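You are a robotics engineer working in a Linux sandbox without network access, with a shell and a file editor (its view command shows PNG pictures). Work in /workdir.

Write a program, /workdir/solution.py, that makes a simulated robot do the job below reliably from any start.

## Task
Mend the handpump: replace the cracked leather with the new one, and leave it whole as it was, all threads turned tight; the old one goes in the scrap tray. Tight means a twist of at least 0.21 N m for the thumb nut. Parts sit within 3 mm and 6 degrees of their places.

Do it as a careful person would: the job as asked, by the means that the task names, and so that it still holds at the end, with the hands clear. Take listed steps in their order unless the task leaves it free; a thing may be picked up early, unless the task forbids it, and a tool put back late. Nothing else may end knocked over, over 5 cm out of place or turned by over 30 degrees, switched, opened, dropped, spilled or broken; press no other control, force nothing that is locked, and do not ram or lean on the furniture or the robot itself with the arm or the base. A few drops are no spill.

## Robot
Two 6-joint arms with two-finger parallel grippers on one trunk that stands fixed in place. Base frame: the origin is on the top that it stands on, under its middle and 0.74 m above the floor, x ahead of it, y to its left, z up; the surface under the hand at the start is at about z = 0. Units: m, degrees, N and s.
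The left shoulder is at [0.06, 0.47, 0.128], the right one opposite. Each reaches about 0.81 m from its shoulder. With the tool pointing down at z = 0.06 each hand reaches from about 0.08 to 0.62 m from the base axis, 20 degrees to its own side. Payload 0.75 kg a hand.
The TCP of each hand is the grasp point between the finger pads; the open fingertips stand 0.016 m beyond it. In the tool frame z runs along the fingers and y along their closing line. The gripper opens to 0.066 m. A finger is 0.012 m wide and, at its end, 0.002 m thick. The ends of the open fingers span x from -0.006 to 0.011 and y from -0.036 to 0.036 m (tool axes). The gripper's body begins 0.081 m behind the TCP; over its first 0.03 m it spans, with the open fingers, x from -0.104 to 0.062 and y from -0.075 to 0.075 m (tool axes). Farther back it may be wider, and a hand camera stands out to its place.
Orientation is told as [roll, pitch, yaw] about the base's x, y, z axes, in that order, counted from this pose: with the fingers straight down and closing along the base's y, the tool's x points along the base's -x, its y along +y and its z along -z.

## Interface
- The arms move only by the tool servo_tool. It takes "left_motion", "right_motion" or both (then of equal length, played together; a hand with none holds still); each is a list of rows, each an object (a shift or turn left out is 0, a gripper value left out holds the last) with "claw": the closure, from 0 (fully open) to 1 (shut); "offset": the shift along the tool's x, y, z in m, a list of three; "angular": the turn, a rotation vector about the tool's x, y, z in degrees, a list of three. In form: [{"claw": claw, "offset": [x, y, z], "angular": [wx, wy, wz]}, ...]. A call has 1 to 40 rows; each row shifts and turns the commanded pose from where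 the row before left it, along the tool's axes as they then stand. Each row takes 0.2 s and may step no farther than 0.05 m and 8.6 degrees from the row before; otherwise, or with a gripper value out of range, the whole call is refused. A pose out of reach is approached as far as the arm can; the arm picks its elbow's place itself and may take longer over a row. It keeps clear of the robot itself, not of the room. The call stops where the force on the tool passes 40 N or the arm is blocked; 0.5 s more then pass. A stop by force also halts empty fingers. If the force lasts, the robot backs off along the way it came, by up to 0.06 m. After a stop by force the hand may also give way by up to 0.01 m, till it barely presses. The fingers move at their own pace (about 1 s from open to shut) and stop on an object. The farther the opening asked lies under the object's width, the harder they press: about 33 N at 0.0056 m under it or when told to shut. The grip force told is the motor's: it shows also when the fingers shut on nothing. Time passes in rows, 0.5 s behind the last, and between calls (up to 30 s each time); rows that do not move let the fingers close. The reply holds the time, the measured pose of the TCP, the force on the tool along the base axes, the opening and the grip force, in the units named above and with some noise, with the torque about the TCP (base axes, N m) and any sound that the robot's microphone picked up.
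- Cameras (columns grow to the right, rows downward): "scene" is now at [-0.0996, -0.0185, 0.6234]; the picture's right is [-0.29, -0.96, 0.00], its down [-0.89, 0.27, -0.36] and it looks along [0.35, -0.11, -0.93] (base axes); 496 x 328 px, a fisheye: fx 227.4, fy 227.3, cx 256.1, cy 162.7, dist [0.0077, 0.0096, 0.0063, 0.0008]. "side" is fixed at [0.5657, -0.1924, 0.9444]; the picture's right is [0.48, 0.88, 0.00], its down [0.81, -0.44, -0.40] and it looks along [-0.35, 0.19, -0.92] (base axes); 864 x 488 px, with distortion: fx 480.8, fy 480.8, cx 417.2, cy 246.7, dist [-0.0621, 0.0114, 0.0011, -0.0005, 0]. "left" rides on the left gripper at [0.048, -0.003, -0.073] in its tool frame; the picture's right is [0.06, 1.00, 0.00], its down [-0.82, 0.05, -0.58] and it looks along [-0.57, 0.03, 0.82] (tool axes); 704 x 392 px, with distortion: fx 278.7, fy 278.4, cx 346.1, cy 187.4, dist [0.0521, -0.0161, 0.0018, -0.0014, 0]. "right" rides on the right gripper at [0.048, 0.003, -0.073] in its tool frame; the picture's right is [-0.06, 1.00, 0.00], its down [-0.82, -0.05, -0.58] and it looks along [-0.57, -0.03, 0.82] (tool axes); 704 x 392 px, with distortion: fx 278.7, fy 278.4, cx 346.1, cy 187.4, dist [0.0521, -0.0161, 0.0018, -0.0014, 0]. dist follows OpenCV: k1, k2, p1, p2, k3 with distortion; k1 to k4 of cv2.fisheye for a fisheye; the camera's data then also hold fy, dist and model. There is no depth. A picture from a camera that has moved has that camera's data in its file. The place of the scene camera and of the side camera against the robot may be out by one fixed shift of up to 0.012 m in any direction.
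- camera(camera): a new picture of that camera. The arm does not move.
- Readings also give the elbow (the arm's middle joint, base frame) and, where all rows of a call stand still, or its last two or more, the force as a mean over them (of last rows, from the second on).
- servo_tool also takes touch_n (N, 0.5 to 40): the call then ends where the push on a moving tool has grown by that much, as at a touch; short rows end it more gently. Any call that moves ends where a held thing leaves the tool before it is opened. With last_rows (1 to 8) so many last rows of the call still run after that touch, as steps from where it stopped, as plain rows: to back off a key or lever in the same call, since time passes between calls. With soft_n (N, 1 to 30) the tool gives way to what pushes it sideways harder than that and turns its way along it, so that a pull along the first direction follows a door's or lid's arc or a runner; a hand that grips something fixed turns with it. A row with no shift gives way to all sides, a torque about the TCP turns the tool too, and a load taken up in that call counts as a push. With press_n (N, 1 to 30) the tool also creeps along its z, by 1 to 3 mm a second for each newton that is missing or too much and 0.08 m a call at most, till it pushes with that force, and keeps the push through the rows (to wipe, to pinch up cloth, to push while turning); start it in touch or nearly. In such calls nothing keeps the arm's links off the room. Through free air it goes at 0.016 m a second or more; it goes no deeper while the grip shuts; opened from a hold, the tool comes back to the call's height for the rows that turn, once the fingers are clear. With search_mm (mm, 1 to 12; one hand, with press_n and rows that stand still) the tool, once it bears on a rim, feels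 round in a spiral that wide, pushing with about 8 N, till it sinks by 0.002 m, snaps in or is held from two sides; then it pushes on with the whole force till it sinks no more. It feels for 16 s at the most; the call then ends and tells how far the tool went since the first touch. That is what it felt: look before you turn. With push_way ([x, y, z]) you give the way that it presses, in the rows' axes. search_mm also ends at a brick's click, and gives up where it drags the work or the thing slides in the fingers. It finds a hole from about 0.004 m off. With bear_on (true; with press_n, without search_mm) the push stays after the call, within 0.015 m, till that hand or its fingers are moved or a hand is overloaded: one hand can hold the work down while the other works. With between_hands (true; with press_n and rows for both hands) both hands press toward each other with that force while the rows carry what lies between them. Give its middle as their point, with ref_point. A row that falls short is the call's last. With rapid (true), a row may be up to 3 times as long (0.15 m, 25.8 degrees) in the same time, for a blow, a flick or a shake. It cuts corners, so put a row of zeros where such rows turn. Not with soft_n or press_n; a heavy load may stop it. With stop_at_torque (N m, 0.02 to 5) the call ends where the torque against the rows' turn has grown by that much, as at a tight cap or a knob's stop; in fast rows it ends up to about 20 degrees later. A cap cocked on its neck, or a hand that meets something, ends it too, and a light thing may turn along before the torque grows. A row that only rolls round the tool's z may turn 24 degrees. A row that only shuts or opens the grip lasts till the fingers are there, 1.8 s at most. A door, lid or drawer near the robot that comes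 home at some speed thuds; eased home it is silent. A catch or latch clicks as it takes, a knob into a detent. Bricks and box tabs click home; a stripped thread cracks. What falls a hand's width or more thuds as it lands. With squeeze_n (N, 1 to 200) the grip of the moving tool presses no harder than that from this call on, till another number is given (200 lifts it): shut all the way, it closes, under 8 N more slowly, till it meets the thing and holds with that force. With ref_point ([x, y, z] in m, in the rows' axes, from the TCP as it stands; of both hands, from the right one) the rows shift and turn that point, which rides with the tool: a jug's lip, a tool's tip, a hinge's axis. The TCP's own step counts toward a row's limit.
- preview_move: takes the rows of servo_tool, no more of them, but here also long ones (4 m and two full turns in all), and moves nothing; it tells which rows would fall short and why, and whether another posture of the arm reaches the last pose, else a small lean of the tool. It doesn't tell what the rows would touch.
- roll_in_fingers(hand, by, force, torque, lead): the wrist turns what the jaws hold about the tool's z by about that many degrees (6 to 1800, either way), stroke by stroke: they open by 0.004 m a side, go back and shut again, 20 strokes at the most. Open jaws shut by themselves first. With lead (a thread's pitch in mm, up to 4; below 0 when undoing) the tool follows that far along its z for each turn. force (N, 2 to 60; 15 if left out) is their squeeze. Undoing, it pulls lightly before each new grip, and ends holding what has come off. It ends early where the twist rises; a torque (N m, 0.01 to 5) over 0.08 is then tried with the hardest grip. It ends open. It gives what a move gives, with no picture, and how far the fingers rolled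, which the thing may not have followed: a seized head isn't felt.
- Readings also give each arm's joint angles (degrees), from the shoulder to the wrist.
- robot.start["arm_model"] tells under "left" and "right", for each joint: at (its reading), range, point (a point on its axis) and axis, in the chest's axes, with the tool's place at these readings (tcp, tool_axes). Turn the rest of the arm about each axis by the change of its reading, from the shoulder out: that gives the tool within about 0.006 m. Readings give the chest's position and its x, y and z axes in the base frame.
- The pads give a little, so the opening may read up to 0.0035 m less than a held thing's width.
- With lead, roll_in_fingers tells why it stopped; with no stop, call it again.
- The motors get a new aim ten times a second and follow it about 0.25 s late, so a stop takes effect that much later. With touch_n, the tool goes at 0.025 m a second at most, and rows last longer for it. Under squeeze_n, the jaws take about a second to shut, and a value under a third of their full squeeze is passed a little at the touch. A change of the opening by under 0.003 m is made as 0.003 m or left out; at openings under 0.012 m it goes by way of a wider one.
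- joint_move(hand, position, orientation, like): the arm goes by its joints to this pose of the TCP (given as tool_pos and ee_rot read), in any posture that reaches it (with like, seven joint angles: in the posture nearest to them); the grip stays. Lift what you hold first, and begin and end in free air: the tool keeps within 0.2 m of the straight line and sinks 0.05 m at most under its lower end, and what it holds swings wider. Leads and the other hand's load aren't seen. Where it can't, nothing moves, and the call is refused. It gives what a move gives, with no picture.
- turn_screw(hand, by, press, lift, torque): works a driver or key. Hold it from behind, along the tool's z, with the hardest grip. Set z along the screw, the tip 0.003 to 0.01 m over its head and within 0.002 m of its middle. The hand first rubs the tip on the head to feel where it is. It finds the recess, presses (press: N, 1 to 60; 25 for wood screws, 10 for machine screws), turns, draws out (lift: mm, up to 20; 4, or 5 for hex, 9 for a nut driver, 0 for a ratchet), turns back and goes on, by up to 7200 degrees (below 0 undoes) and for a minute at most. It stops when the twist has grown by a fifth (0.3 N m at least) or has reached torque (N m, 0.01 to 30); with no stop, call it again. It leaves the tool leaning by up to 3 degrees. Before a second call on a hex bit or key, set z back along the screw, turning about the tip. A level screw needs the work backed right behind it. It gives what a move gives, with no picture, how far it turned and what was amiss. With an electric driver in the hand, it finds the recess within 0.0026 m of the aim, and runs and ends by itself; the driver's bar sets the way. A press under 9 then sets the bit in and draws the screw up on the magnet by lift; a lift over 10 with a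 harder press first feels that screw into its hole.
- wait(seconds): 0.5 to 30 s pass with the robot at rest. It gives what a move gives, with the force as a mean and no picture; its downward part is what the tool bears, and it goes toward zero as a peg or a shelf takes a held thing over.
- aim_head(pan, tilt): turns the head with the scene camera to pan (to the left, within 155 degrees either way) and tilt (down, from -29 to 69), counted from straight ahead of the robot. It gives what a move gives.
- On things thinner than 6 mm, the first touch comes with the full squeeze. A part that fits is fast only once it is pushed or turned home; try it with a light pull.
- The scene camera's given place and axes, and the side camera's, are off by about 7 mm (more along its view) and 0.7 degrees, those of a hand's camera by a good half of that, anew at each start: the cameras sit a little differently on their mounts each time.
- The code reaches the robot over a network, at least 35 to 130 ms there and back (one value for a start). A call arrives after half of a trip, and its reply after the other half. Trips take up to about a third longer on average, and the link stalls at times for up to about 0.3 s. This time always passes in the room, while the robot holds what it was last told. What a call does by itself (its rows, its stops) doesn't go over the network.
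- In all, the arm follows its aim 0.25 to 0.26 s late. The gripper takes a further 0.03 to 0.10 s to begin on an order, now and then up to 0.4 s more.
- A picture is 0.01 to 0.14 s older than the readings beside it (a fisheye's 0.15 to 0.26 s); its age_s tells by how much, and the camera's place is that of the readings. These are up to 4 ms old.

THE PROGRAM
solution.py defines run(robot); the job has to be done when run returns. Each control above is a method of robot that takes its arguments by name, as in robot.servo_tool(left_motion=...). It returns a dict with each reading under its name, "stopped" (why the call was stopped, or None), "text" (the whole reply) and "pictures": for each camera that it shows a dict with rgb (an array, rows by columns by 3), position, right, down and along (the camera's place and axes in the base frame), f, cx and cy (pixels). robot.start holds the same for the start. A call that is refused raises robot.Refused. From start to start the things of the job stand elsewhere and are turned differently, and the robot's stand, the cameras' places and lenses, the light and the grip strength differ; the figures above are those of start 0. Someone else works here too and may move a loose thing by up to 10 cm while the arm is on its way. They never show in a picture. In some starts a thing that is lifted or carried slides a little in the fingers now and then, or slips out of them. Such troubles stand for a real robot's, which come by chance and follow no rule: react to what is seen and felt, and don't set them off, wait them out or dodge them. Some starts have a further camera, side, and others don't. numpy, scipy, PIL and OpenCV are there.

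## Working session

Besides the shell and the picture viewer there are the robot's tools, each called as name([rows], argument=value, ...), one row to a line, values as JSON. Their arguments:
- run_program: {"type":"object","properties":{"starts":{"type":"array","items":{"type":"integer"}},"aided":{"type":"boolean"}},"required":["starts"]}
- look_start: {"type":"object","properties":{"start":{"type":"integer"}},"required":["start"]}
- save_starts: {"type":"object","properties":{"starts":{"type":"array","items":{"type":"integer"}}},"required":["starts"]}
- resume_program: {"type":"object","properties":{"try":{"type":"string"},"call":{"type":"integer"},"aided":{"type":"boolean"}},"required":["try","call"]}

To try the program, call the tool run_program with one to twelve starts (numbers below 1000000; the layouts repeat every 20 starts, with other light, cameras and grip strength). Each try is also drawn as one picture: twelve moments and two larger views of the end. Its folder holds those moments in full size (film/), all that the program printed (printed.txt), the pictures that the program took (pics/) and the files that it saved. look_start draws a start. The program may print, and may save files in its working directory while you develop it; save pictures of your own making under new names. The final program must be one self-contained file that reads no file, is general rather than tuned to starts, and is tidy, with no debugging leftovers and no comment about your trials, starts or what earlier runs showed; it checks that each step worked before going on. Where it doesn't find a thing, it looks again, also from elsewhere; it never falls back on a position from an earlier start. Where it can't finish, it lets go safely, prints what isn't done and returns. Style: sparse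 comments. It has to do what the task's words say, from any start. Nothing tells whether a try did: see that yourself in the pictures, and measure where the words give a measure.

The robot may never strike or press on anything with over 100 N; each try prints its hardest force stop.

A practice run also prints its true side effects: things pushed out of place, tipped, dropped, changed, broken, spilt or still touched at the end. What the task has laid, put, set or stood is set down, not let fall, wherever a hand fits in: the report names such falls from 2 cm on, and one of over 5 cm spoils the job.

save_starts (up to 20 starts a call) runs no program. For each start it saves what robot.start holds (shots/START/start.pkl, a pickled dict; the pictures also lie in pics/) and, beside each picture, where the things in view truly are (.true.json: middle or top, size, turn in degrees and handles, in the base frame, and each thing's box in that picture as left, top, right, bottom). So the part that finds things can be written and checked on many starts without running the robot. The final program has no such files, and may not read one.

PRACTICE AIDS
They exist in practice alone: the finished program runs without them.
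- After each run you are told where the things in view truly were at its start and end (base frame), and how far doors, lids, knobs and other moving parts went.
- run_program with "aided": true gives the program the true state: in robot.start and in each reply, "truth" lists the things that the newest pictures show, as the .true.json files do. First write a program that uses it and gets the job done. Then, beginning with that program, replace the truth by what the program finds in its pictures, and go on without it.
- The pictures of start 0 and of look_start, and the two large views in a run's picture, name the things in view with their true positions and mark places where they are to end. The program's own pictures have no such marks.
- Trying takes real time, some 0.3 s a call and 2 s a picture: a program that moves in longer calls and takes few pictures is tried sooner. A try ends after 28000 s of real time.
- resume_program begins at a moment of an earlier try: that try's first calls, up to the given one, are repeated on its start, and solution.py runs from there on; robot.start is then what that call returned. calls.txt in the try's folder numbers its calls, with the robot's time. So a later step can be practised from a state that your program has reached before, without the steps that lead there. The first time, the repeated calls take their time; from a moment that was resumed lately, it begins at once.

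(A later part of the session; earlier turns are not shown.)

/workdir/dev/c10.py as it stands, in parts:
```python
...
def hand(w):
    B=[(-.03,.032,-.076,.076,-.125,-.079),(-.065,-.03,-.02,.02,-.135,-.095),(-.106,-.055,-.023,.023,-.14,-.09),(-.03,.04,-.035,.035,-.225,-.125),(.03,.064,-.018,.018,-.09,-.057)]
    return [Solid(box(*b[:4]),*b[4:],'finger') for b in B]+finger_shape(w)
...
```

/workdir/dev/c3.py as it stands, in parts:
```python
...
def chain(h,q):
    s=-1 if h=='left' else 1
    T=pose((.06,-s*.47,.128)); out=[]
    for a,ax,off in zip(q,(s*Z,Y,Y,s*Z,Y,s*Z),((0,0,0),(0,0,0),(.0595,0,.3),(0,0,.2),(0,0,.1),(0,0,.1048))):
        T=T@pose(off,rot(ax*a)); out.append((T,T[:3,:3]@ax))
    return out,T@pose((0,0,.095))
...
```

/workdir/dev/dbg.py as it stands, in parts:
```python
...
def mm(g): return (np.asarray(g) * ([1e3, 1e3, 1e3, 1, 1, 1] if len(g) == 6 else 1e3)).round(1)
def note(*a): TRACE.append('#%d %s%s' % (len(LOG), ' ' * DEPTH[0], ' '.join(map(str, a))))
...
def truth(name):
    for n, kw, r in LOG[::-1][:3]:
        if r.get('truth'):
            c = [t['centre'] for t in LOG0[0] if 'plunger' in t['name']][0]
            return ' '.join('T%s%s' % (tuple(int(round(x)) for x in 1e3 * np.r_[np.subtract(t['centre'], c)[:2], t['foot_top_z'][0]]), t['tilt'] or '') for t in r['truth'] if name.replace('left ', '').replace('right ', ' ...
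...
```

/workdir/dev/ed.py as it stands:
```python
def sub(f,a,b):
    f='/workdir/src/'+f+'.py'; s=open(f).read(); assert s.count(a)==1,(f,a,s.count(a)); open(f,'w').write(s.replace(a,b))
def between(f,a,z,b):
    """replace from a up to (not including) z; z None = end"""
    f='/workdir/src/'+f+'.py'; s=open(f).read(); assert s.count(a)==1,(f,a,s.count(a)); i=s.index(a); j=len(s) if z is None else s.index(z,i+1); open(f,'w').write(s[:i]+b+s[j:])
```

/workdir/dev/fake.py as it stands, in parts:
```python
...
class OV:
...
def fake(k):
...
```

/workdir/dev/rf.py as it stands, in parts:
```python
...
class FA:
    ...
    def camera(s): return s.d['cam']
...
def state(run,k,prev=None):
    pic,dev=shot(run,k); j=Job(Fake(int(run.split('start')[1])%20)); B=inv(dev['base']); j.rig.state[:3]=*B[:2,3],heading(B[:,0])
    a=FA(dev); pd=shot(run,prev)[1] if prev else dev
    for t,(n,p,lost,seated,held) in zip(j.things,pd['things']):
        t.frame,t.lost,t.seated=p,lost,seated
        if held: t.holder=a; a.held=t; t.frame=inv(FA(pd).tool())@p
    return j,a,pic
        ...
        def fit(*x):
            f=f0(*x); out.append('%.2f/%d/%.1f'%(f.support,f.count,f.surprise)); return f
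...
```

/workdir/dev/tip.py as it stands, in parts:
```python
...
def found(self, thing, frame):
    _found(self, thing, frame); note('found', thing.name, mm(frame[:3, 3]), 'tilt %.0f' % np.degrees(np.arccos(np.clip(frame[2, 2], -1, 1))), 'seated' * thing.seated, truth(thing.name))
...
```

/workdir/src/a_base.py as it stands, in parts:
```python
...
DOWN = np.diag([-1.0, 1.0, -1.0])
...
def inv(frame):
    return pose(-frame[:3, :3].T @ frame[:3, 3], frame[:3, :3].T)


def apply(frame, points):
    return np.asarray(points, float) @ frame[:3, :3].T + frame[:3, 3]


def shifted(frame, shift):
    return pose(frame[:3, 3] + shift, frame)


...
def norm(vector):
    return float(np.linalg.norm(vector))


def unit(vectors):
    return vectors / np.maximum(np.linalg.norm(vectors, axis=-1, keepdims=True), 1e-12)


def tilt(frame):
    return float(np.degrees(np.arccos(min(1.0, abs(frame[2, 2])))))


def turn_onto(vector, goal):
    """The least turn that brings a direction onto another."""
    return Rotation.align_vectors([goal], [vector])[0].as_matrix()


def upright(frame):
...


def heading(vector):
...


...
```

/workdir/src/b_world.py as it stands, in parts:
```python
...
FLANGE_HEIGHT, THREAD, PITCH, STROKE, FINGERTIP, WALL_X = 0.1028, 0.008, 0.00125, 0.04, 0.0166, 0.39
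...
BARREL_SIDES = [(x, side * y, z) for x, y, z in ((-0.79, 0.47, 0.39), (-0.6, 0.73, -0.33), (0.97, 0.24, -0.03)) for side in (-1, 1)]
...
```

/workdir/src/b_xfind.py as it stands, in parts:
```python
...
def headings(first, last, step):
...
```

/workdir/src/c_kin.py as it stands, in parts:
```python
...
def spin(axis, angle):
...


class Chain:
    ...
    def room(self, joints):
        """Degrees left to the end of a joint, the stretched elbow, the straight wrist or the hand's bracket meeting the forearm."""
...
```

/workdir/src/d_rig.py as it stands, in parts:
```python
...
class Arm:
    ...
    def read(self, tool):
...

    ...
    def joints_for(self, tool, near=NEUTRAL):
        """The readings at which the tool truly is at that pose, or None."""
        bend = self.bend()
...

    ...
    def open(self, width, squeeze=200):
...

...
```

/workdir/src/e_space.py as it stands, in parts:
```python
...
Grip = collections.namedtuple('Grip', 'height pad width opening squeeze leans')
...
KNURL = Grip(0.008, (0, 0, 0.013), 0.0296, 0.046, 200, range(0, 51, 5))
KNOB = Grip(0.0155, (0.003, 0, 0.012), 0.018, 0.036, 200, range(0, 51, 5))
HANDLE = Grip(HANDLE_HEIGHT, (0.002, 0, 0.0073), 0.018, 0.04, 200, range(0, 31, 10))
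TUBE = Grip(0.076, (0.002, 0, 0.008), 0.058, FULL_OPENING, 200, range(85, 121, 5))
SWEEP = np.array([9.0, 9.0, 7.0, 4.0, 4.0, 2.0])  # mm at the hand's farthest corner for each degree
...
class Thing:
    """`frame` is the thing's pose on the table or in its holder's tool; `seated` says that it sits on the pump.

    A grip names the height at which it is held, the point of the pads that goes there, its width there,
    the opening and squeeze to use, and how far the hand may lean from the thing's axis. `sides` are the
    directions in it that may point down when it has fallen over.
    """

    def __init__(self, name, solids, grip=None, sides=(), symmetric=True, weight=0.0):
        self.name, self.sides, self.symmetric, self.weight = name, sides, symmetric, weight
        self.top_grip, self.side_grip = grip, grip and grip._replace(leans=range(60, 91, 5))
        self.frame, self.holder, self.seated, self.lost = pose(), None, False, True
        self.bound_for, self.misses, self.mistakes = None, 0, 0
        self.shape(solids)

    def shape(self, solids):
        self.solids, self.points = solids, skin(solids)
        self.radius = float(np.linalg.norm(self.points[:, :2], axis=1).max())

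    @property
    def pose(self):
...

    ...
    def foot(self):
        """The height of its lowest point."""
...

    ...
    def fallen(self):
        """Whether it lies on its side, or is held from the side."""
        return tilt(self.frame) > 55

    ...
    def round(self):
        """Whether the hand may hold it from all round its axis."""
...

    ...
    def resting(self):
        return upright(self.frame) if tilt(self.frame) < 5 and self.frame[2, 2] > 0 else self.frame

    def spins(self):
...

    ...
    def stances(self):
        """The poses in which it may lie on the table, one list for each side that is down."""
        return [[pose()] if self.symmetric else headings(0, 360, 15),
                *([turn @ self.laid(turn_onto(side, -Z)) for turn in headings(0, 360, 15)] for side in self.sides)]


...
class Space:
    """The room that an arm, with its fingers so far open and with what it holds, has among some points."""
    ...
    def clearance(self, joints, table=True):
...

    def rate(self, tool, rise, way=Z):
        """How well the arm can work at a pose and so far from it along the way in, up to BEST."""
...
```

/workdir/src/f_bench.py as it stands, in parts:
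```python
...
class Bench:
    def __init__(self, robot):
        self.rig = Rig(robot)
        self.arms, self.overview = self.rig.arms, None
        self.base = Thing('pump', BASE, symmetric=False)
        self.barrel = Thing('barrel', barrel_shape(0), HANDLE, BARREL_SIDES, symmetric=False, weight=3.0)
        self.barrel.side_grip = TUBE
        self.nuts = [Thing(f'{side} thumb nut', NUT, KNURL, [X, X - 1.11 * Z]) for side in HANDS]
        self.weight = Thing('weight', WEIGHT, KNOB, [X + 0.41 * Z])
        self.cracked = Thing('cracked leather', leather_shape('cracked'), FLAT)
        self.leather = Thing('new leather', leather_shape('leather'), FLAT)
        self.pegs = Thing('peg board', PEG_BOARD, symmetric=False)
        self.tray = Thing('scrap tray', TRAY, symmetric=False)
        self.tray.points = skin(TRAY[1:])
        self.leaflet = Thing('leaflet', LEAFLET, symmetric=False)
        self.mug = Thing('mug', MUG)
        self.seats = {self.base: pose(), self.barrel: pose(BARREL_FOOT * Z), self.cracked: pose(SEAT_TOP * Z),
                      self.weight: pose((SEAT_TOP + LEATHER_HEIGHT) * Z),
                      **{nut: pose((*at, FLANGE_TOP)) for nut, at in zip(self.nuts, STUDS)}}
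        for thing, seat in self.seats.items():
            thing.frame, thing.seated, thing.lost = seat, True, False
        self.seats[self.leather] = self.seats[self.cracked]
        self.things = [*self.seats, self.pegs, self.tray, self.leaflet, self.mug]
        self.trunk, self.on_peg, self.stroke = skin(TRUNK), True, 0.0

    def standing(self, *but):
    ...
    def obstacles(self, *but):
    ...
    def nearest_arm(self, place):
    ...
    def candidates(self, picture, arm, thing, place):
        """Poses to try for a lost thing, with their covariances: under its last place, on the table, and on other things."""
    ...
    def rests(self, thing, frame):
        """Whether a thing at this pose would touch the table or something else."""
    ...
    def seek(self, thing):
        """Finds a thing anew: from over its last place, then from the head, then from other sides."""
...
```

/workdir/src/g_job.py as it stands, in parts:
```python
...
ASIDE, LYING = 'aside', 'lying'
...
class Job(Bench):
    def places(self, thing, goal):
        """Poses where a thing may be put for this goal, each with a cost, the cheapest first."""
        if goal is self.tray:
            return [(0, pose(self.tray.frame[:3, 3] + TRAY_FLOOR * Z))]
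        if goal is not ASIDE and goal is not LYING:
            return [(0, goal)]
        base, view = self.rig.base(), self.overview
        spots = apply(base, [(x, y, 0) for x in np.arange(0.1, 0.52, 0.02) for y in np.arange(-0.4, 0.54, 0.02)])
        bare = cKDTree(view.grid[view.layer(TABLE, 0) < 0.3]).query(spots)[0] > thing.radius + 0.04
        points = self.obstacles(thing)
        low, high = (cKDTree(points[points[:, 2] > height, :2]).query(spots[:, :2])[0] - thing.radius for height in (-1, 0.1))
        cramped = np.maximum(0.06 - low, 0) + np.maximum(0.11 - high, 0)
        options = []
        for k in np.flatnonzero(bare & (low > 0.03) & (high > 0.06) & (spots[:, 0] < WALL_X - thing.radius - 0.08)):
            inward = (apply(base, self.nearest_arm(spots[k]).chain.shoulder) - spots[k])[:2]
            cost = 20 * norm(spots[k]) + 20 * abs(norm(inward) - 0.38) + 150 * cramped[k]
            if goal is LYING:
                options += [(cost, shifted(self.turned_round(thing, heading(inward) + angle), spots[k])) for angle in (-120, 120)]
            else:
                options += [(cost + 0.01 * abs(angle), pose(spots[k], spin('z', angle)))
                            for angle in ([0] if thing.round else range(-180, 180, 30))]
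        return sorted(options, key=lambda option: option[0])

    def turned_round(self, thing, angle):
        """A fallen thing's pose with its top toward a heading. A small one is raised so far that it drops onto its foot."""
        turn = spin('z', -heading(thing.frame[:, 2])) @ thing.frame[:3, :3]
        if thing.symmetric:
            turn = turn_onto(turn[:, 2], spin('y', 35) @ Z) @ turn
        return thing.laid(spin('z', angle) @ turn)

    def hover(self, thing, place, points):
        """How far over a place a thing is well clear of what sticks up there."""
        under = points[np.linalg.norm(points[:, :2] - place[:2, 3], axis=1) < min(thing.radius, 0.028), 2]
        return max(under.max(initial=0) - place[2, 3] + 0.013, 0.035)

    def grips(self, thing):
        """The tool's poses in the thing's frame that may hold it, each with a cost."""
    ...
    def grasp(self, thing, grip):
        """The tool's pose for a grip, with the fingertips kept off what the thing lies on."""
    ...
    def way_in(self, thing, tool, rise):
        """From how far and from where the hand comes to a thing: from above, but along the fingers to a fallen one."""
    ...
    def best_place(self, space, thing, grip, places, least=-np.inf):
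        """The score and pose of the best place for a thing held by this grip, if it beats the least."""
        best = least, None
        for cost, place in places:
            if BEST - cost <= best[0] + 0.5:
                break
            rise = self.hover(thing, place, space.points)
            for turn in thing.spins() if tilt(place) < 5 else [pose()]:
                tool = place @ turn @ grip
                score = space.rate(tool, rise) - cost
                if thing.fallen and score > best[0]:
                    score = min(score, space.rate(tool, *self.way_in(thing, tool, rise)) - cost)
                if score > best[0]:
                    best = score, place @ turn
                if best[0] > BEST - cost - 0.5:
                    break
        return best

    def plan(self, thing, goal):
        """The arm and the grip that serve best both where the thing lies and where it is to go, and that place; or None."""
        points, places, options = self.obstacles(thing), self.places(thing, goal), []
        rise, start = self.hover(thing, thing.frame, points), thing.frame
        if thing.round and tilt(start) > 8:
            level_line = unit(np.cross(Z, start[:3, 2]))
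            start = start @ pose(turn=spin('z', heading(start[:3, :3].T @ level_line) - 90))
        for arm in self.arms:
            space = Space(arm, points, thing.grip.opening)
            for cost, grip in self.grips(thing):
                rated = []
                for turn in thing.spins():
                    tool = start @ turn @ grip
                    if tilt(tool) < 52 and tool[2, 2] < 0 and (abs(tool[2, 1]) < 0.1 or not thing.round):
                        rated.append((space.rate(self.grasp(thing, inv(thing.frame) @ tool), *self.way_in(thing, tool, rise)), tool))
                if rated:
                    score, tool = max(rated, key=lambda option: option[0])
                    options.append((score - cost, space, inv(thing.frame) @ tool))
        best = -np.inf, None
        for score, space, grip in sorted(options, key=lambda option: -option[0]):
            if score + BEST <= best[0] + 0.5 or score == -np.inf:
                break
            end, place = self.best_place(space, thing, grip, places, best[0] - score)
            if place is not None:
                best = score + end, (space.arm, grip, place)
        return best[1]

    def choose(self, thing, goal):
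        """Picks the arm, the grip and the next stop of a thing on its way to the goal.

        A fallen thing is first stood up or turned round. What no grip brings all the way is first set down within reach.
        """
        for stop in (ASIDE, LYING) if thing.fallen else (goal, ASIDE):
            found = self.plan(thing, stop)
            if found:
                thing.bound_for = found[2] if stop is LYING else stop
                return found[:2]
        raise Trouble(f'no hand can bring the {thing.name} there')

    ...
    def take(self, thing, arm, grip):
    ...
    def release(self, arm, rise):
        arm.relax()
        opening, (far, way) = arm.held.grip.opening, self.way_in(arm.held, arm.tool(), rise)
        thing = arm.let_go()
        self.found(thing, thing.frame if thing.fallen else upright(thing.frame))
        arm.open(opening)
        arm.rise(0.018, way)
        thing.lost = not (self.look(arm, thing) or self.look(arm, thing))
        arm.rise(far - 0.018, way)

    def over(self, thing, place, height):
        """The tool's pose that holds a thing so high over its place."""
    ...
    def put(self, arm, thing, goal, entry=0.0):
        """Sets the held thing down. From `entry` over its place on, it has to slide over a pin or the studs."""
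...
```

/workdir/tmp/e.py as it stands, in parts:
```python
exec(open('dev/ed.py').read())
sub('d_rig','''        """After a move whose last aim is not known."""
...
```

```bash
cd /workdir && cat dev/fake.py dev/rf.py dev/drop.py dev/tip.py; cat src/b_vis.py
```

```text
exec(open('/workdir/dev/lib.py').read())
TR={}
for s in range(20):
    T={}
    for f in glob.glob(f'/workdir/shots/{s}/pics/*.true.json'):
        for t in json.load(open(f))['things']: T[t['name']]=t
    TR[s]=T
class Fake:
    Refused=ValueError
    def __init__(s,k): s.start=pickle.load(open(f'/workdir/shots/{k}/start.pkl','rb'))
class OV:
    grid=np.array([[[9,9,0.]]])
    def layer(s,*a): return np.zeros((1,1))
def fake(k):
    j=Job(Fake(k)); T=TR[k]
    j.rig.state[:2]=T['pump plunger']['centre'][:2]; B=j.rig.base()
    for th,n,y0 in ((j.tray,'scrap tray',0),(j.pegs,'peg board',0),(j.leaflet,'handpump leaflet',90)):
        if n not in T: print('missing',n); T[n]=dict(centre=[.13,-.13] if 'tray' in n else T['new leather']['centre'],yaw=0)
        th.frame=B@pose((*T[n]['centre'][:2],0),spin('z',T[n]['yaw']+y0)); th.lost=False
    j.leather.frame=j.pegs.frame@pose(.02*Z); j.leather.lost=False; j.overview=OV()
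    for a in j.arms: a.joints=a.home.copy(); a.seat=pose((.048,0,-.073),np.array([[0,1,0],[-.82,0,-.57],[-.57,0,.82]]).T)
    return j
# rf.py RUN PREV K...: refit the held thing in picture K, starting from its in-hand pose at picture PREV
exec(open('/workdir/dev/fake.py').read())
class FA:
    def __init__(s,dev): s.d=dev; s.opening=dev['opening']; s.held=None; s.hand=dev['hand']
    def camera(s): return s.d['cam']
    def mount(s): return s.d['mount']
    def tool(s): return s.d['cam']@inv(s.d['mount'])
def state(run,k,prev=None):
    pic,dev=shot(run,k); j=Job(Fake(int(run.split('start')[1])%20)); B=inv(dev['base']); j.rig.state[:3]=*B[:2,3],heading(B[:,0])
    a=FA(dev); pd=shot(run,prev)[1] if prev else dev
    for t,(n,p,lost,seated,held) in zip(j.things,pd['things']):
        t.frame,t.lost,t.seated=p,lost,seated
        if held: t.holder=a; a.held=t; t.frame=inv(FA(pd).tool())@p
    return j,a,pic
if __name__=='__main__' and len(sys.argv)>3:
    run,prev=sys.argv[1],int(sys.argv[2])
    for k in map(int,sys.argv[3:]):
        j,a,pic=state(run,k,prev); f0=j.fit; out=[]
        def fit(*x):
            f=f0(*x); out.append('%.2f/%d/%.1f'%(f.support,f.count,f.surprise)); return f
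        j.fit=fit; t0=time.time(); r=j.refit(pic,a,a.held); p=a.held.pose
        print(k,a.held.name,r,mm(p[:3,3]),'tilt %.1f'%tilt(p),'stroke',j.stroke,' '.join(out),'%.1fs'%(time.time()-t0))

# ======== dev only: lets things slip
DROPPED, _RNG = collections.Counter(), np.random.default_rng(int(time.time()))
_push2 = Arm.push
def push2(self, goal, step=0.002, force=10):
    t = self.held
    if t and force == 16 and goal[2, 3] - self.tool()[2, 3] > 0.02 and DROPPED[t.name] < DROPS.get(t.name, 0) and WHEN(t):
        DROPPED[t.name] += 1
        h = min(_RNG.uniform(0.017, 0.05), goal[2, 3] - self.tool()[2, 3])
        _push2(self, shifted(self.tool(), h * Z), step, force)
        note('DROP', t.name, round(1e3 * h), mm(t.pose[:3, 3])); print('DROP', t.name, round(1e3 * h))
        self.open(self.opening + 0.008); self.open(0); self.check_grip()
    return _push2(self, goal, step, force)
Arm.push = push2
_found = Bench.found
def found(self, thing, frame):
    _found(self, thing, frame); note('found', thing.name, mm(frame[:3, 3]), 'tilt %.0f' % np.degrees(np.arccos(np.clip(frame[2, 2], -1, 1))), 'seated' * thing.seated, truth(thing.name))
Bench.found = found

# ======== dev only: lets things fall over
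TIPPED = set()
_put3 = Job.put
def put3(self, arm, thing, goal, entry=0.0):
    if goal is ASIDE and thing.name in TIP and thing.name not in TIPPED:
        TIPPED.add(thing.name)
        space = Space(arm, self.obstacles(), thing.grip.opening, margin=0.3)
        for height, (_, place), lean, yaw in itertools.product((0.03, 0.045, 0.06), self.places(thing, goal)[:60:3], (85, 75), range(0, 360, 30)):
            tool = pose(place[:3, 3] + height * Z, spin('z', yaw) @ spin('y', lean) @ upright(thing.pose)[:3, :3].T @ thing.pose[:3, :3]) @ pose(turn=inv(thing.frame)[:3, :3] @ inv(thing.frame)[:3, :3].T)
            tool = pose(place[:3, 3] + height * Z, spin('z', yaw) @ spin('y', lean) @ DOWN)
            q = arm.joints_for(tool)
            if q is not None and arm.chain.room(q) > 8 and space.clearance(q) > 0.006: break
        print(height)
        self.travel(arm, q); print('TIP', thing.name, lean)
        arm.open(arm.opening + 0.012); arm.rise(0.03); arm.open(0); arm.check_grip()
    return _put3(self, arm, thing, goal, entry)
Job.put = put3
_found = Bench.found
def found(self, thing, frame):
    _found(self, thing, frame); note('found', thing.name, mm(frame[:3, 3]), 'tilt %.0f' % np.degrees(np.arccos(np.clip(frame[2, 2], -1, 1))), 'seated' * thing.seated, truth(thing.name))
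Bench.found = found
TIP = ('left thumb nut', 'right thumb nut', 'weight')
_steps = Job.steps
Job.steps = lambda self: _steps(self)[:6]

# ---------------------------------------------------------------- solids

COLOURS = {'table': (100, 130, 165), 'wood': (210, 160, 100), 'red': (160, 45, 38), 'iron': (58, 56, 56),
           'brass': (175, 130, 40), 'knurl': (100, 63, 18), 'shade': (45, 36, 15), 'bore': (50, 35, 20),
           'steel': (105, 100, 98), 'thread': (150, 145, 140), 'hole': (70, 50, 55), 'paint': (65, 55, 42),
           'leather': (215, 140, 70), 'cracked': (66, 62, 58), 'tin': (118, 128, 142), 'paper': (230, 225, 210),
           'finger': (35, 35, 36)}


class Solid:
    """A convex outline drawn out along z, to `top` if it tapers. `edges` names those to fit: top, bottom, sides."""

    def __init__(self, outline, z0, z1, colour, edges='tbs', frame=np.eye(4), side=None, top=None):
        count = len(outline)
        self.edges = edges
        self.low = apply(frame, np.c_[outline, np.full(count, z0)])
        self.high = apply(frame, np.c_[outline if top is None else top, np.full(count, z1)])
        self.colours = np.array([COLOURS[side or colour], COLOURS[colour]], float)
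        self.along = np.roll(self.low, -1, 0) - self.low
        self.normals = np.vstack([unit(np.cross(self.along, self.high - self.low)), -frame[:3, 2], frame[:3, 2]])
        self.offsets = (self.normals * np.vstack([self.low, self.low[0], self.high[0]])).sum(1)

    def hit(self, eye, rays):
        """Distance along each ray to the solid (inf for a miss), and whether it meets an end face."""
        speed = rays @ self.normals.T
        reach = (self.offsets - self.normals @ eye) / np.where(np.abs(speed) < 1e-9, 1e-9, speed)
        enter = np.where(speed < 0, reach, -np.inf)
        near, far = enter.max(1), np.where(speed >= 0, reach, np.inf).min(1)
        return np.where((near <= far) & (near > 0), near, np.inf), enter.argmax(1) >= len(self.low)

    def at(self, index, height):
        corner = np.floor(index).astype(int)
        part, height = (index - corner)[:, None], height[:, None]
        first, second = (self.low[k] * (1 - height) + self.high[k] * height for k in (corner, (corner + 1) % len(self.low)))
        return first * (1 - part) + second * part

    def samples(self, eye, pitch):
        """Places (outline index, height) and directions of points on the edges that may show from eye."""
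        facing = self.normals @ eye > self.offsets
        front = facing[:-2]
        pitch *= norm(eye - (self.low + self.high).mean(0) / 2)
        found = [np.zeros((0, 5))]
        for height, name, ring in ((1, 't', self.high), (0, 'b', self.low)):
            if name in self.edges:
                run = np.r_[0, np.cumsum(np.linalg.norm(np.roll(ring, -1, 0) - ring, axis=1))]
                count = int(np.clip(run[-1] / pitch, 10, 160))
                index = np.interp((np.arange(count) + 0.5) / count * run[-1], run, np.arange(len(run)))
                index = index[front[index.astype(int)] | facing[height - 2]]
                found.append(np.c_[index, index * 0 + height, unit(self.along[index.astype(int)])])
        if 's' in self.edges:
            for corner in np.flatnonzero(front != np.roll(front, 1)):
                way = self.high[corner] - self.low[corner]
                count = min(int(norm(way) / pitch), 40)
                heights = (np.arange(count) + 0.5) / max(count, 1)
                found.append(np.c_[np.full(count, corner), heights, np.tile(unit(way), (count, 1))])
        found = np.vstack(found)
        return found[:, 0], found[:, 1], found[:, 2:]


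def circle(radius, x=0.0, y=0.0, count=36):
    angle = np.arange(count) * 2 * np.pi / count
    radius /= np.sqrt(np.cos(np.pi / count))
    return np.c_[x + radius * np.cos(angle), y + radius * np.sin(angle)]


def box(x0, x1, y0, y1):
    return [(x0, y0), (x1, y0), (x1, y1), (x0, y1)]


# ---------------------------------------------------------------- pictures

class Picture:
    def __init__(self, shot):
        axes = np.array([shot['right'], shot['down'], shot['along']], float).T
        self.told = pose(shot['position'], Rotation.from_matrix(axes).as_matrix())
        self.rgb = np.asarray(shot['rgb'])[..., :3]
        self.focal = np.array([shot['f'], shot.get('fy', shot['f'])])
        self.centre = np.array([shot['cx'], shot['cy']])
        self.dist = np.r_[np.asarray(shot.get('dist', []), float), np.zeros(5)][:5]
        self.fisheye = shot.get('model') == 'fisheye'
        self.size = np.array(self.rgb.shape[1::-1])
        smooth = cv2.GaussianBlur(self.rgb.astype(np.float32), (0, 0), 0.7)
        self.smooth = smooth * np.float32(125 / np.percentile(smooth.mean(2), 75))

    def bend(self, flat):
        square = (flat ** 2).sum(-1, keepdims=True)
        if self.fisheye:
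            angle = np.arctan(np.sqrt(square))
            return unit(flat) * angle * np.polyval([*self.dist[3::-1], 1], angle ** 2)
        k1, k2, p1, p2, k3 = self.dist
        skew = np.array([p2, p1])
        capped = np.minimum(square, 3.0)
        return flat * (1 + capped * (k1 + capped * (k2 + capped * k3)) + 2 * (flat @ skew)[..., None]) + capped * skew

    def pixels(self, points):
        """Pixels of points given in the camera's frame."""
        return self.bend(points[..., :2] / np.maximum(points[..., 2:], 1e-3)) * self.focal + self.centre

    def rays(self, pixels):
        bent = (np.asarray(pixels, float) - self.centre) / self.focal
        if self.fisheye:
            size = angle = np.linalg.norm(bent, axis=-1, keepdims=True)
            for _ in range(8):
                angle = size / np.polyval([*self.dist[3::-1], 1], angle ** 2)
            return np.concatenate([unit(bent) * np.sin(angle), np.cos(angle)], -1)
        flat = bent
        for _ in range(6):
            flat = flat + bent - self.bend(flat)
        return unit(np.concatenate([flat, np.ones_like(flat[..., :1])], -1))

    def inside(self, pixels, margin=3):
        return ((pixels > margin) & (pixels < self.size - 1 - margin)).all(-1)

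    def colour(self, pixels):
        pixels = np.asarray(pixels, np.float32)
        return cv2.remap(self.smooth, pixels[..., 0], pixels[..., 1], cv2.INTER_LINEAR, borderMode=cv2.BORDER_REPLICATE)


def cast(bodies, rays):
    """Depth, colour and number of the first solid that each ray meets. bodies: (solids, pose in the camera)."""
    depth, which = np.full(len(rays), np.inf), np.full(len(rays), -1)
    colour = np.tile(np.array(COLOURS['table'], float), (len(rays), 1))
    number = 0
    for solids, frame in bodies:
        eye, local = inv(frame)[:3, 3], rays @ frame[:3, :3]
        for solid in solids:
            reach, end = solid.hit(eye, local)
            nearer = reach < depth
            depth[nearer], which[nearer], colour[nearer] = reach[nearer], number, solid.colours[end[nearer].astype(int)]
            number += 1
    return depth, colour, which


class Edges:
    """The points on a body's edges that show in a picture, with the change of colour to expect across each."""

    def __init__(self, picture, solids, frame, others, spacing=4.0):
        eye = inv(frame)[:3, 3]
        rows = [np.zeros((0, 9))]
        for number, solid in enumerate(solids):
            index, height, way = solid.samples(eye, spacing / picture.focal[0])
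            rows.append(np.c_[solid.at(index, height), way, index * 0 + number, index, height])
        rows = np.vstack(rows)
        seen = apply(frame, rows[:, :3])
        keep = picture.inside(picture.pixels(seen)) & (seen[:, 2] > 0.02)
        rows, seen = rows[keep], seen[keep]
        pixels = picture.pixels(seen)
        along = unit(picture.pixels(apply(frame, rows[:, :3] + 1e-4 * rows[:, 3:6])) - pixels)
        normals = along[:, ::-1] * [1, -1]
        rays = picture.rays(np.vstack([pixels - 1.2 * normals, pixels + 1.2 * normals]))
        depth, colour, which = (np.array(np.split(a, 2)) for a in cast([(solids, frame)] + others, rays))
        own = which == rows[:, 6]
        clear = own | (depth > np.linalg.norm(seen, axis=1) - 0.004)
        keep = own.any(0) & clear.all(0)
        self.points, self.normals, self.rows = rows[keep, :3], normals[keep], rows[keep, 6:]
        self.change = (colour[1] - colour[0])[keep]
        self.signed = np.linalg.norm(self.change, axis=1) > 45

    def profiles(self, picture, pixels, reach):
        """Edge strength along each normal, from -reach to reach in half pixels."""
        steps = np.arange(-2 * reach - 1, 2 * reach + 2) / 2
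        spots = pixels[:, None] + steps[:, None] * self.normals[:, None]
        side = self.normals[:, None, ::-1] * [1, -1]
        colour = sum(picture.colour(spots + k * side) for k in (-1, 0, 1)) / 3
        slope = colour[:, 2:] - colour[:, :-2]
        signed = np.maximum((slope * unit(self.change)[:, None]).sum(-1), 0)
        strength = np.where(self.signed[:, None], signed, 0.6 * np.linalg.norm(slope, axis=-1))
        return strength * picture.inside(spots[:, 1:-1], 0)

    def match(self, picture, pixels, reach):
        """Offset to the best edge near each point, and its weight."""
        strength = self.profiles(picture, pixels, reach)
        steps = np.arange(-2 * reach, 2 * reach + 1) / 2
        peaks = (strength[:, 1:-1] >= strength[:, 2:]) & (strength[:, 1:-1] > strength[:, :-2])
        score = peaks * strength[:, 1:-1] * np.exp(-0.5 * (steps[1:-1] / (0.7 * reach)) ** 2)
        best, rows = score.argmax(1) + 1, np.arange(len(pixels))
        before, top, after = (strength[rows, best + k] for k in (-1, 0, 1))
        offset = steps[best] + 0.25 * np.clip((after - before) / np.maximum(2 * top - before - after, 1e-6), -2, 2)
        return offset, (score.max(1) > 0) * np.clip((top - 4) / 12, 0, 1)


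class Fit:
    """Fits an unknown pose so that a body's edges fall on the picture's.

    `frame` is the first guess and `cover` the covariance of its error (see nudged). place(frame) gives
    the body's pose in the camera, others(frame) the other bodies there. `support` is the share of the
    edges that were met, `count` their number.
    """

    def __init__(self, picture, solids, frame, cover, place, others):
        self.picture, self.solids, self.place, self.others = picture, solids, place, others
        self.start, self.root = frame, np.linalg.cholesky(cover)
        self.frame, self.cover, self.support, self.count, self.surprise = frame, cover, 0.0, 0, 0.0
        results = [result for result in map(self.refine, self.guesses()) if result]
        if results:
            _, step, known, self.support, self.count = max(results, key=lambda result: result[0])
            self.frame, self.surprise = self.at(step), norm(step)
            self.cover = self.root @ np.linalg.inv(known) @ self.root.T

    @property
    def merit(self):
        """The support, less a share for lying far from the guess."""
        return (self.support - 0.035 * self.surprise) * (self.count >= 12)

    def at(self, step):
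        return nudged(self.start, self.root @ step)

    def linear(self, edges, step):
        def pixels(at):
            return self.picture.pixels(apply(self.place(self.at(at)), edges.points))
        now = pixels(step)
        return now, np.stack([(pixels(step + 0.01 * axis) - now) / 0.01 for axis in np.eye(6)], -1)

    def find_edges(self, step, spacing=4.0):
        return Edges(self.picture, self.solids, self.place(self.at(step)), self.others(self.at(step)), spacing)

    def guesses(self):
        """Likely steps, from a random search that narrows down on ever sharper edge profiles."""
        rng = np.random.default_rng(0)
        edges = self.find_edges(np.zeros(6), 6.0)
        if len(edges.points) < 8:
            return []
        pixels, slope = self.linear(edges, np.zeros(6))
        wide = float(np.median(np.linalg.norm(slope, axis=(1, 2))))
        if wide < 1.5:
            return [np.zeros(6)]
        dx, dy = (cv2.Sobel(self.picture.smooth, cv2.CV_32F, *k, scale=1 / 8) for k in ((1, 0), (0, 1)))
        ways = np.round(np.arctan2(edges.normals[:, 1], edges.normals[:, 0]) / (np.pi / 8)).astype(int) % 8
        both = np.sqrt((dx ** 2 + dy ** 2).sum(-1))
        maps = []
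        for way in np.arange(8) * np.pi / 8:
            across = np.linalg.norm(dx * np.float32(np.cos(way)) + dy * np.float32(np.sin(way)), axis=-1)
            maps.append((across / (both + 1e-3)) ** 8 * np.clip((both - 3) / 15, 0, 1))
        steps = rng.normal(size=(3000, 6)) * 1.2
        blur = max(wide / 5, 1.5)
        for _ in range(7):
            soft = np.array([cv2.GaussianBlur(m, (0, 0), blur) - cv2.GaussianBlur(m, (0, 0), 3 * blur) for m in maps]) * blur
            spots = np.round(pixels + np.einsum('nij,kj->kni', slope, steps, optimize=True)).astype(int)
            u, v = np.clip(spots[..., 0], 0, soft.shape[2] - 1), np.clip(spots[..., 1], 0, soft.shape[1] - 1)
            score = soft[ways, v, u].mean(1) - 0.004 * (steps ** 2).sum(1)
            order = np.argsort(-score)
            best = []
            for k in order[:400]:
                if all(np.abs(spots[k] - spots[j]).mean() > 1.2 * blur for j in best):
                    best.append(k)
                    if len(best) == 12:
                        break
            best = steps[best]
            if blur <= 1.5:
                break
            flat = np.einsum('nij,ni->nj', slope, edges.normals)
            cover = np.linalg.inv(flat.T @ flat / len(flat) / (1.3 * blur) ** 2 + np.eye(6) * 2)
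            steps = np.repeat(best, 150, 0) + rng.multivariate_normal(np.zeros(6), cover / 2, 150 * len(best))
            blur = max(blur * 0.6, 1.5)
        return [np.zeros(6)] + list(best[:3])

    def refine(self, step):
        for reach, fresh in ((6, True), (4, False), (3, True), (2, False), (2, False)):
            if fresh:
                edges = self.find_edges(step)
                if len(edges.points) < 8:
                    return None
            pixels, slope = self.linear(edges, step)
            offset, weight = edges.match(self.picture, pixels, reach)
            slope = np.einsum('nij,ni->nj', slope, edges.normals)
            change = np.zeros(6)
            for _ in range(6):
                robust = weight / (1 + ((offset - slope @ change) / (0.25 * reach)) ** 2) ** 2
                known = (slope.T * robust) @ slope / 1.5 ** 2 + np.eye(6)
                change = np.linalg.solve(known, (slope.T * robust) @ offset / 1.5 ** 2 - step)
            step = step + change
        good = weight * np.exp(-0.5 * ((offset - slope @ change) / 0.7) ** 2)
        support = float(np.average(good, weights=edges.signed + 0.02))
        return good.sum() - 0.3 * len(good) - 0.5 * step @ step, step, known, support, int(good.sum())
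```

```bash
cd /workdir && rm -rf src_bak6 && cp -r src src_bak6 && cat > tmp/perch.py <<'EOF'
__name__='x'
exec(open('/workdir/dev/rf.py').read())
j,a,pic=state('036_start220',320); t=j.nuts[1]; t.lost=True
for x in j.arms: x.joints=x.home.copy()
j.overview=OV()
fits=[j.fit(pic,a.camera(),a,t,*g) for g in j.candidates(pic,a,t,t.frame[:3,3])]
for f in sorted(fits,key=lambda f:-f.merit*f.count)[:4]: print('%.2f'%f.merit,f.count,mm(f.frame[:3,3]),f.frame[:3,2],j.rests(t,f.frame))
f=max(fits,key=lambda f:f.merit*f.count); j.found(t,f.frame)
pts=j.obstacles(t); rise=j.hover(t,t.frame,pts); start=t.frame
level_line = unit(np.cross(Z, start[:3, 2])); start = start @ pose(turn=spin('z', heading(start[:3, :3].T @ level_line) - 90))
for arm in j.arms:
  sp=Space(arm,pts,t.grip.opening)
  for cost,grip in j.grips(t):
    for turn in t.spins():
        tool=start@turn@grip
        if tilt(tool)<52 and tool[2,2]<0 and abs(tool[2,1])<.1 and cost%2<.01:
            g=j.grasp(t,inv(t.frame)@tool); q=arm.joints_for(g)
            print(arm.hand,cost*5,'tilt %.0f'%tilt(tool),None if q is None else ('room %.0f'%arm.chain.room(q),'clear %.1f'%(1e3*sp.clearance(q,False))),sp.rate(g,rise))
EOF
python3 tmp/perch.py
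```

```text
0.54 21 [ -0.  -58.9 147.9] [ 0.5207 -0.3425  0.782 ] True
0.49 13 [  7.3 -32.3 173.1] [-0.2659  0.5936  0.7595] True
0.40 15 [  2.6 -55.4 147.6] [ 0.365  -0.5393  0.7589] True
0.36 14 [ 12.4 -55.3 148. ] [-0.2997 -0.576   0.7605] True
left 50.0 tilt 11 ('room 19', 'clear 6.7') -inf
left 40.0 tilt 1 None -inf
left 30.0 tilt 9 None -inf
left 20.0 tilt 19 None -inf
left 10.0 tilt 29 None -inf
left 10.0 tilt 49 None -inf
left 0.0 tilt 39 None -inf
left 0.0 tilt 39 None -inf
left 10.0 tilt 49 None -inf
left 10.0 tilt 29 None -inf
left 20.0 tilt 19 None -inf
left 30.0 tilt 9 None -inf
left 40.0 tilt 1 None -inf
left 50.0 tilt 11 ('room 12', 'clear 8.1') -inf
right 50.0 tilt 11 ('room 3', 'clear 6.7') -inf
right 40.0 tilt 1 ('room 1', 'clear 8.8') -inf
right 30.0 tilt 9 ('room 1', 'clear 8.6') -inf
right 20.0 tilt 19 ('room 0', 'clear 7.9') -inf
right 10.0 tilt 29 ('room 1', 'clear 7.9') -inf
right 10.0 tilt 49 ('room 3', 'clear 3.4') -inf
right 0.0 tilt 39 ('room 1', 'clear 7.6') -inf
right 0.0 tilt 39 ('room 1', 'clear 4.4') -inf
right 10.0 tilt 49 ('room 3', 'clear 7.9') -inf
right 10.0 tilt 29 ('room 1', 'clear 5.6') -inf
right 20.0 tilt 19 ('room 0', 'clear 6.6') -inf
right 30.0 tilt 9 ('room 1', 'clear 8.0') -inf
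right 40.0 tilt 1 ('room 1', 'clear 9.0') -inf
right 50.0 tilt 11 ('room 3', 'clear 8.1') -inf
```

```bash
cd /workdir && python3 - <<'EOF'
exec(open('dev/ed.py').read())
sub('e_space','''TUBE = Grip(''','''WHEEL = Grip(0.011, (0.0037, 0, 0.011), 0.0296, 0.046, 200, range(60, 181, 10))
FOOT = Grip(0.0035, (0.0037, 0, 0.011), 0.032, 0.048, 200, range(60, 181, 10))
TUBE = Grip(''')
sub('e_space','''    the opening and squeeze to use, and how far the hand may lean from the thing's axis. `sides` are the
    directions in it that may point down when it has fallen over.
    """

    def __init__(self, name, solids, grip=None, sides=(), symmetric=True, weight=0.0):
        self.name, self.sides, self.symmetric, self.weight = name, sides, symmetric, weight
        self.top_grip, self.side_grip = grip, grip and grip._replace(leans=range(60, 91, 5))
''','''    the opening and squeeze to use, and how far the hand may lean from the thing's axis. The side grip is
    for when it has fallen over; `sides` are the directions in it that may then point down.
    """

    def __init__(self, name, solids, grip=None, side_grip=None, sides=(), symmetric=True, weight=0.0):
        self.name, self.sides, self.symmetric, self.weight = name, sides, symmetric, weight
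        self.top_grip, self.side_grip = grip, side_grip or (grip and grip._replace(leans=range(60, 181, 10)))
''')
sub('e_space','''        """Whether it lies on its side, or is held from the side."""
        return tilt(self.frame) > 55''','''        """Whether it lies on its side or its head, or is held from the side or the foot."""
        return self.frame[2, 2] * (-1 if self.holder else 1) < np.cos(np.radians(55))''')
sub('e_space','''        return upright(self.frame) if tilt(self.frame) < 5 and self.frame[2, 2] > 0 else self.frame''',
'''        return pose(self.frame[:3, 3], turn_onto(self.frame[:3, 2], Z * np.sign(self.frame[2, 2])) @ self.frame[:3, :3]) \\
            if tilt(self.frame) < 5 else self.frame''')
sub('e_space','''        return [[pose()] if self.symmetric else headings(0, 360, 15),
                *([turn @ self.laid(turn_onto(side, -Z)) for turn in headings(0, 360, 15)] for side in self.sides)]''',
'''        ends = [[pose()], [self.laid(DOWN)]][:1 + bool(self.sides)] if self.symmetric else [headings(0, 360, 15)]
        return ends + [[turn @ self.laid(turn_onto(side, -Z)) for turn in headings(0, 360, 15)] for side in self.sides]

    def recoveries(self):
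        """How to lay it down next once it has fallen, with its top toward x, each with a cost.

        A small thing is tipped up as far as the hand can, so that it drops onto its foot.
        """
        if self.symmetric:
            return [(0.3 * lean, spin('y', lean)) for lean in (25, 40, 70, 90)]
        turn = turn_onto(min(self.sides, key=lambda side: self.pose[2, :3] @ side), -Z)
        return [(0, spin('z', -heading(turn[:, 2])) @ turn)]''')
sub('f_bench','''HANDLE, BARREL_SIDES, symmetric=False, weight=3.0)
        self.barrel.side_grip = TUBE
''','''HANDLE, TUBE, BARREL_SIDES, symmetric=False, weight=3.0)
''')
sub('f_bench','NUT, KNURL, [X','NUT, KNURL, WHEEL, [X')
sub('f_bench','WEIGHT, KNOB, [X','WEIGHT, KNOB, FOOT, [X')
sub('g_job','''            if goal is LYING:
                options += [(cost, shifted(self.turned_round(thing, heading(inward) + angle), spots[k])) for angle in (-120, 120)]
''','''            if goal is LYING:
                options += [(cost + more, pose(spots[k], spin('z', heading(inward) + angle)) @ laid)
                            for more, laid in layings for angle in (-120, 120)]
''')
sub('g_job','''        options = []
        for k in np.flatnonzero(bare''','''        options, layings = [], [(cost, thing.laid(turn)) for cost, turn in thing.recoveries() if goal is LYING] if thing.fallen else []
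        for k in np.flatnonzero(bare''')
between('g_job','    def turned_round','    def hover','')
sub('g_job','''            for turn in thing.spins() if tilt(place) < 5 else [pose()]:
                tool = place @ turn @ grip
''','''            for turn in thing.spins() if thing.symmetric or tilt(place) < 5 else [pose()]:
                tool = place @ turn @ grip
                if tilt(place) > 5 and (abs(tool[2, 1]) > 0.14 or tool[2, 2] > -0.5):
                    continue
''')
sub('g_job','''                    if tilt(tool) < 52 and tool[2, 2] < 0 and (abs(tool[2, 1]) < 0.1 or not thing.round):
                        rated.append((space.rate(self.grasp(thing, inv(thing.frame) @ tool), *self.way_in(thing, tool, rise)), tool))
''','''                    if tool[2, 2] > -0.61:
                        continue
                    grasp, askew = self.grasp(thing, inv(thing.frame) @ tool), abs(tool[2, 1]) * thing.round
                    if askew < 0.1 or (thing.symmetric and grasp[2, 3] - tool[2, 3] < 0.003):
                        rated.append((space.rate(grasp, *self.way_in(thing, tool, rise)) - 15 * askew, tool))
''')
sub('g_job','''                thing.bound_for = found[2] if stop is LYING else stop
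                return found[:2]
        raise Trouble''','''                thing.bound_for = stop
                return found[:2]
        thing.lost, thing.mistakes = not thing.seated, thing.mistakes + 1
        raise Trouble''')
sub('g_job','''        self.found(thing, thing.frame if thing.fallen else upright(thing.frame))''','''        self.found(thing, thing.frame if thing.fallen else pose((*thing.frame[:2, 3], thing.foot), upright(thing.frame)))''')
EOF
cat > dev/t9.py <<'EOF'
# t9.py THING STANCE N SEED: offline righting of a fallen thing at random places
exec(open('/workdir/dev/fake.py').read())
name,stance,N,seed=sys.argv[1],int(sys.argv[2]),int(sys.argv[3]),int(sys.argv[4]); rng=np.random.default_rng(seed)
ok=0
for i in range(N):
    k=int(rng.integers(20)); j=fake(k); t=j.weight if name=='w' else j.nuts[0]
    if name=='w':
        for o in (j.barrel,*j.nuts): o.lost=True
    t.seated=False; pts=j.obstacles(t)
    while True:
        p=np.r_[rng.normal(size=2)*.08+[0,.064*(name!='w')],0]; S=t.stances()[stance]; f=shifted(S[rng.integers(len(S))],p)
        if -.07<p[0]<.05 and abs(p[1])<.1: f=shifted(f,.0172*Z)
        P=apply(f,t.points); d=cKDTree(pts[pts[:,2]>f[2,3]*0+P[:,2].min()+.001]).query(P)[0].min()
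        inside=any(((apply(inv(o.frame),P)@s.normals.T-s.offsets).max(1)<-.0005).any() for o in j.standing(t) for s in o.solids)
        if d>.003 and not inside: break
    t.frame=f; out='%2d %s h%4.0f d%3.0f'%(k,mm(p[:2]).round(),heading(f[:,2]),1e3*d); t0=time.time()
    try:
        for _ in range(4):
            if not t.fallen: ok+=1; break
            arm,grip=j.choose(t,ASIDE); sp=Space(arm,j.obstacles(t),t.grip.opening); tool=t.frame@grip
            s1,place=j.best_place(sp,t,grip,j.places(t,t.bound_for)); a=np.degrees(np.arccos(place[2,2]))
            out+=' | %s lean %.0f tilt %.0f askew %.0f -> %.0f (%.0f) s%.0f'%(arm.hand[0],np.degrees(np.arccos(-grip[2,2])),tilt(tool),np.degrees(abs(tool[2,1])),a,tilt(place@grip),s1)
            t.frame=place
    except Trouble as e: out+=' FAIL'
    print(out,'%.0fs'%(time.time()-t0),flush=True)
print(ok,'of',N)
EOF
(timeout 550 python3 dev/t9.py w 2 14 1 > tmp/o1 2>&1 &  timeout 550 python3 dev/t9.py n 1 14 2 > tmp/o2 2>&1; wait); cat tmp/o1 tmp/o2
```

```text
 9 [-104.   72.] h -60 d 10 | l lean 80 tilt 35 askew 14 -> 40 (40) s4 38s
 8 [ 44. -59.] h 150 d  8 | l lean 110 tilt 2 askew 0 -> 70 (40) s-3 | l lean 60 tilt 10 askew 0 -> 25 (35) s10 110s
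missing peg board
15 [104.  80.] h  90 d 28 | l lean 60 tilt 52 askew 0 -> 25 (35) s10 44s
14 [-151.  -14.] h -15 d 50 | l lean 80 tilt 32 askew 0 -> 40 (40) s5 52s
18 [-98. -55.] h -75 d  4 | r lean 90 tilt 37 askew 27 -> 40 (50) s0 21s
 5 [48. 71.] h -90 d 19 | r lean 70 tilt 45 askew 14 -> 25 (45) s9 27s
15 [-66.  58.] h 120 d 26 | l lean 60 tilt 52 askew 0 -> 25 (35) s10 47s
missing scrap tray
 3 [  -2. -100.] h -60 d  5 | r lean 60 tilt 52 askew 0 -> 25 (35) s6 33s
12 [ 98. -24.] h  45 d 20 | l lean 70 tilt 45 askew 14 -> 40 (30) s5 52s
15 [-180.  -11.] h -90 d 27 | l lean 110 tilt 28 askew 27 -> 70 (40) s-4 | l lean 60 tilt 10 askew 0 -> 25 (36) s10 65s
16 [-195.  208.] h   0 d 39 | l lean 140 tilt 40 askew 0 -> 90 (50) s-11 | l lean 70 tilt 20 askew 0 -> 25 (45) s9 104s
 5 [92. 38.] h   0 d 17 | l lean 130 tilt 50 askew 0 -> 90 (40) s-10 | l lean 70 tilt 20 askew 0 -> 25 (45) s10 89s
17 [78. 39.] h   0 d  4 | l lean 140 tilt 40 askew 0 -> 90 (50) s-11 | l lean 70 tilt 20 askew 0 -> 25 (45) s9 102s
 1 [26. 97.] h   0 d 14 | l lean 130 tilt 50 askew 0 -> 90 (40) s-10 | l lean 70 tilt 20 askew 0 -> 25 (45) s9 100s
19 [ 63. 228.] h   0 d105 | l lean 140 tilt 40 askew 0 -> 90 (50) s-11 | l lean 80 tilt 10 askew 0 -> 40 (40) s5 144s
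```

```bash
cd /workdir && python3 - <<'EOF'
exec(open('dev/ed.py').read())
between('g_job','''        options, layings = [], [''','''    def hover''','''        if goal is LYING:
            poses = [(cost, pose(turn=spin('z', angle)) @ thing.laid(turn)) for cost, turn in thing.recoveries() for angle in (-120, 120)]
        else:
            poses = [(0.01 * abs(angle), pose(turn=spin('z', angle))) for angle in ([0] if thing.round else range(-180, 180, 30))]
        options = []
        for k in np.flatnonzero(bare & (low > 0.03) & (high > 0.06) & (spots[:, 0] < WALL_X - thing.radius - 0.08))[::3 if goal is LYING else 1]:
            inward = (apply(base, self.nearest_arm(spots[k]).chain.shoulder) - spots[k])[:2]
            cost = 20 * norm(spots[k]) + 20 * abs(norm(inward) - 0.38) + 150 * cramped[k]
            spot = pose(spots[k], spin('z', heading(inward) if goal is LYING else 0))
            options += [(cost + more, spot @ frame) for more, frame in poses]
        return sorted(options, key=lambda option: option[0])

''')
sub('g_job','''        for stop in (ASIDE, LYING) if thing.fallen else (goal, ASIDE):
''','''        for stop in (goal, ASIDE) if not thing.fallen else (LYING,) if thing.symmetric else (ASIDE, LYING):
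''')
EOF
(timeout 570 python3 dev/t9.py w 2 40 11 > tmp/o1 2>&1 &  (timeout 280 python3 dev/t9.py n 1 12 12;  timeout 280 python3 dev/t9.py n 2 20 13) > tmp/o2 2>&1; wait); grep -c . tmp/o1 tmp/o2; grep -h -E "FAIL| of " tmp/o1 tmp/o2; tail -n 3 tmp/o1 tmp/o2
```

```text
tmp/o1:42
tmp/o2:36
40 of 40
 9 [-50. -42.] h   0 d  9 FAIL 2s
11 of 12
20 of 20
==> tmp/o1 <==
 1 [ 123. -100.] h 105 d 25 | l lean 60 tilt 52 askew 0 -> 25 (35) s10 2s
13 [ 28. -93.] h -15 d  9 | r lean 80 tilt 32 askew 0 -> 40 (40) s5 1s
40 of 40

==> tmp/o2 <==
 8 [132.  75.] h 180 d 66 | l lean 80 tilt 10 askew 0 -> 40 (40) s5 2s
18 [-18.  94.] h  60 d  6 | l lean 60 tilt 30 askew 0 -> 25 (35) s9 0s
20 of 20
```

```bash
cd /workdir && cat > dev/upset.py <<'EOF'

# ======== dev only: lays things on their side or head
def upset(self, thing, leans):
    own = thing.recoveries
    for lean in leans:
        if thing.lost: self.seek(thing)
        thing.recoveries = lambda: [(0, spin('y', lean))]
        try:
            found = self.plan(thing, LYING)
            if not found: print('no plan to upset', thing.name, lean); break
            self.take(thing, *found[:2]); self.put(thing.holder, thing, LYING)
        except Trouble as e:
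            print('upset failed', thing.name, e)
            if thing.holder: self.put(thing.holder, thing, ASIDE)
            break
        finally: thing.recoveries = own
        note('UPSET', thing.name, lean, truth(thing.name))
    thing.lost = True
    thing.frame = pose((*thing.frame[:2, 3] + 0.02, 0))
_found = Bench.found
def found(self, thing, frame):
    _found(self, thing, frame); note('found', thing.name, mm(frame[:3, 3]), 'tilt %.0f' % np.degrees(np.arccos(np.clip(frame[2, 2], -1, 1))), 'seated' * thing.seated, truth(thing.name))
Bench.found = found
_steps = Job.steps
def steps(self):
    s = _steps(self); odd = int(abs(self.rig.reply['right_tool_pos'][0]) * 1e4) % 2
    plan = ((95,), (95, 155), (100,)) if odd else ((95, 155), (60,), (100, 170))
    print('upsets', plan)
    return s[:6] + [('upset', upset, self, t, p) for t, p in zip((*self.nuts, self.weight), plan)] + s[8:-1]
Job.steps = steps
EOF
sed -i 's/^        thing.lost, thing.mistakes = not thing.seated, thing.mistakes + 1$/&/' src/g_job.py; python3 tmp/perch.py | head -1; cat > tmp/q8.py <<'EOF'
__name__='x'
exec(open('/workdir/dev/rf.py').read())
for run,k,i in (('036_start220',320,3),('036_start217',374,4)):
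    j,a,pic=state(run,k); t=j.things[i]; t=j.nuts[1] if i==3 else j.weight; t.lost=True
    for x in j.arms: x.joints=x.home.copy()
    j.overview=OV(); place=t.frame[:3,3] if i==3 else np.array([.1,-.09,0])
    fits=[j.fit(pic,a.camera(),a,t,*g) for g in j.candidates(pic,a,t,place)]
    for f in sorted(fits,key=lambda f:-f.merit*f.count)[:3]: print('%.2f'%f.merit,f.count,mm(f.frame[:3,3]),f.frame[:3,2],j.rests(t,f.frame))
    j.found(t,max(fits,key=lambda f:f.merit*f.count).frame)
    try:
        arm,grip=j.choose(t,ASIDE); tool=t.frame@grip; print(arm.hand,tilt(tool),tool[2,1],tilt(grip),t.bound_for)
    except Trouble as e: print(e)
EOF
python3 tmp/q8.py
```

```text
0.54 21 [ -0.  -58.9 147.9] [ 0.5207 -0.3425  0.782 ] True
0.54 21 [ -0.  -58.9 147.9] [ 0.5207 -0.3425  0.782 ] True
0.49 13 [  7.3 -32.3 173.1] [-0.2659  0.5936  0.7595] True
0.40 15 [  2.6 -55.4 147.6] [ 0.365  -0.5393  0.7589] True
right 20.469054966542668 0.3116255260902147 25.000000000000018 aside
0.00 0 [ 1.9 -0.8 87.6] [-0.  0.  1.] False
0.00 0 [ 1.9 -0.8 75.6] [-0.  0.  1.] False
0.00 0 [ 1.9 -0.8 63.6] [-0.  0.  1.] False
left 3.4150945850063763e-06 7.390791173829965e-17 2.831646840510158e-06 aside
```

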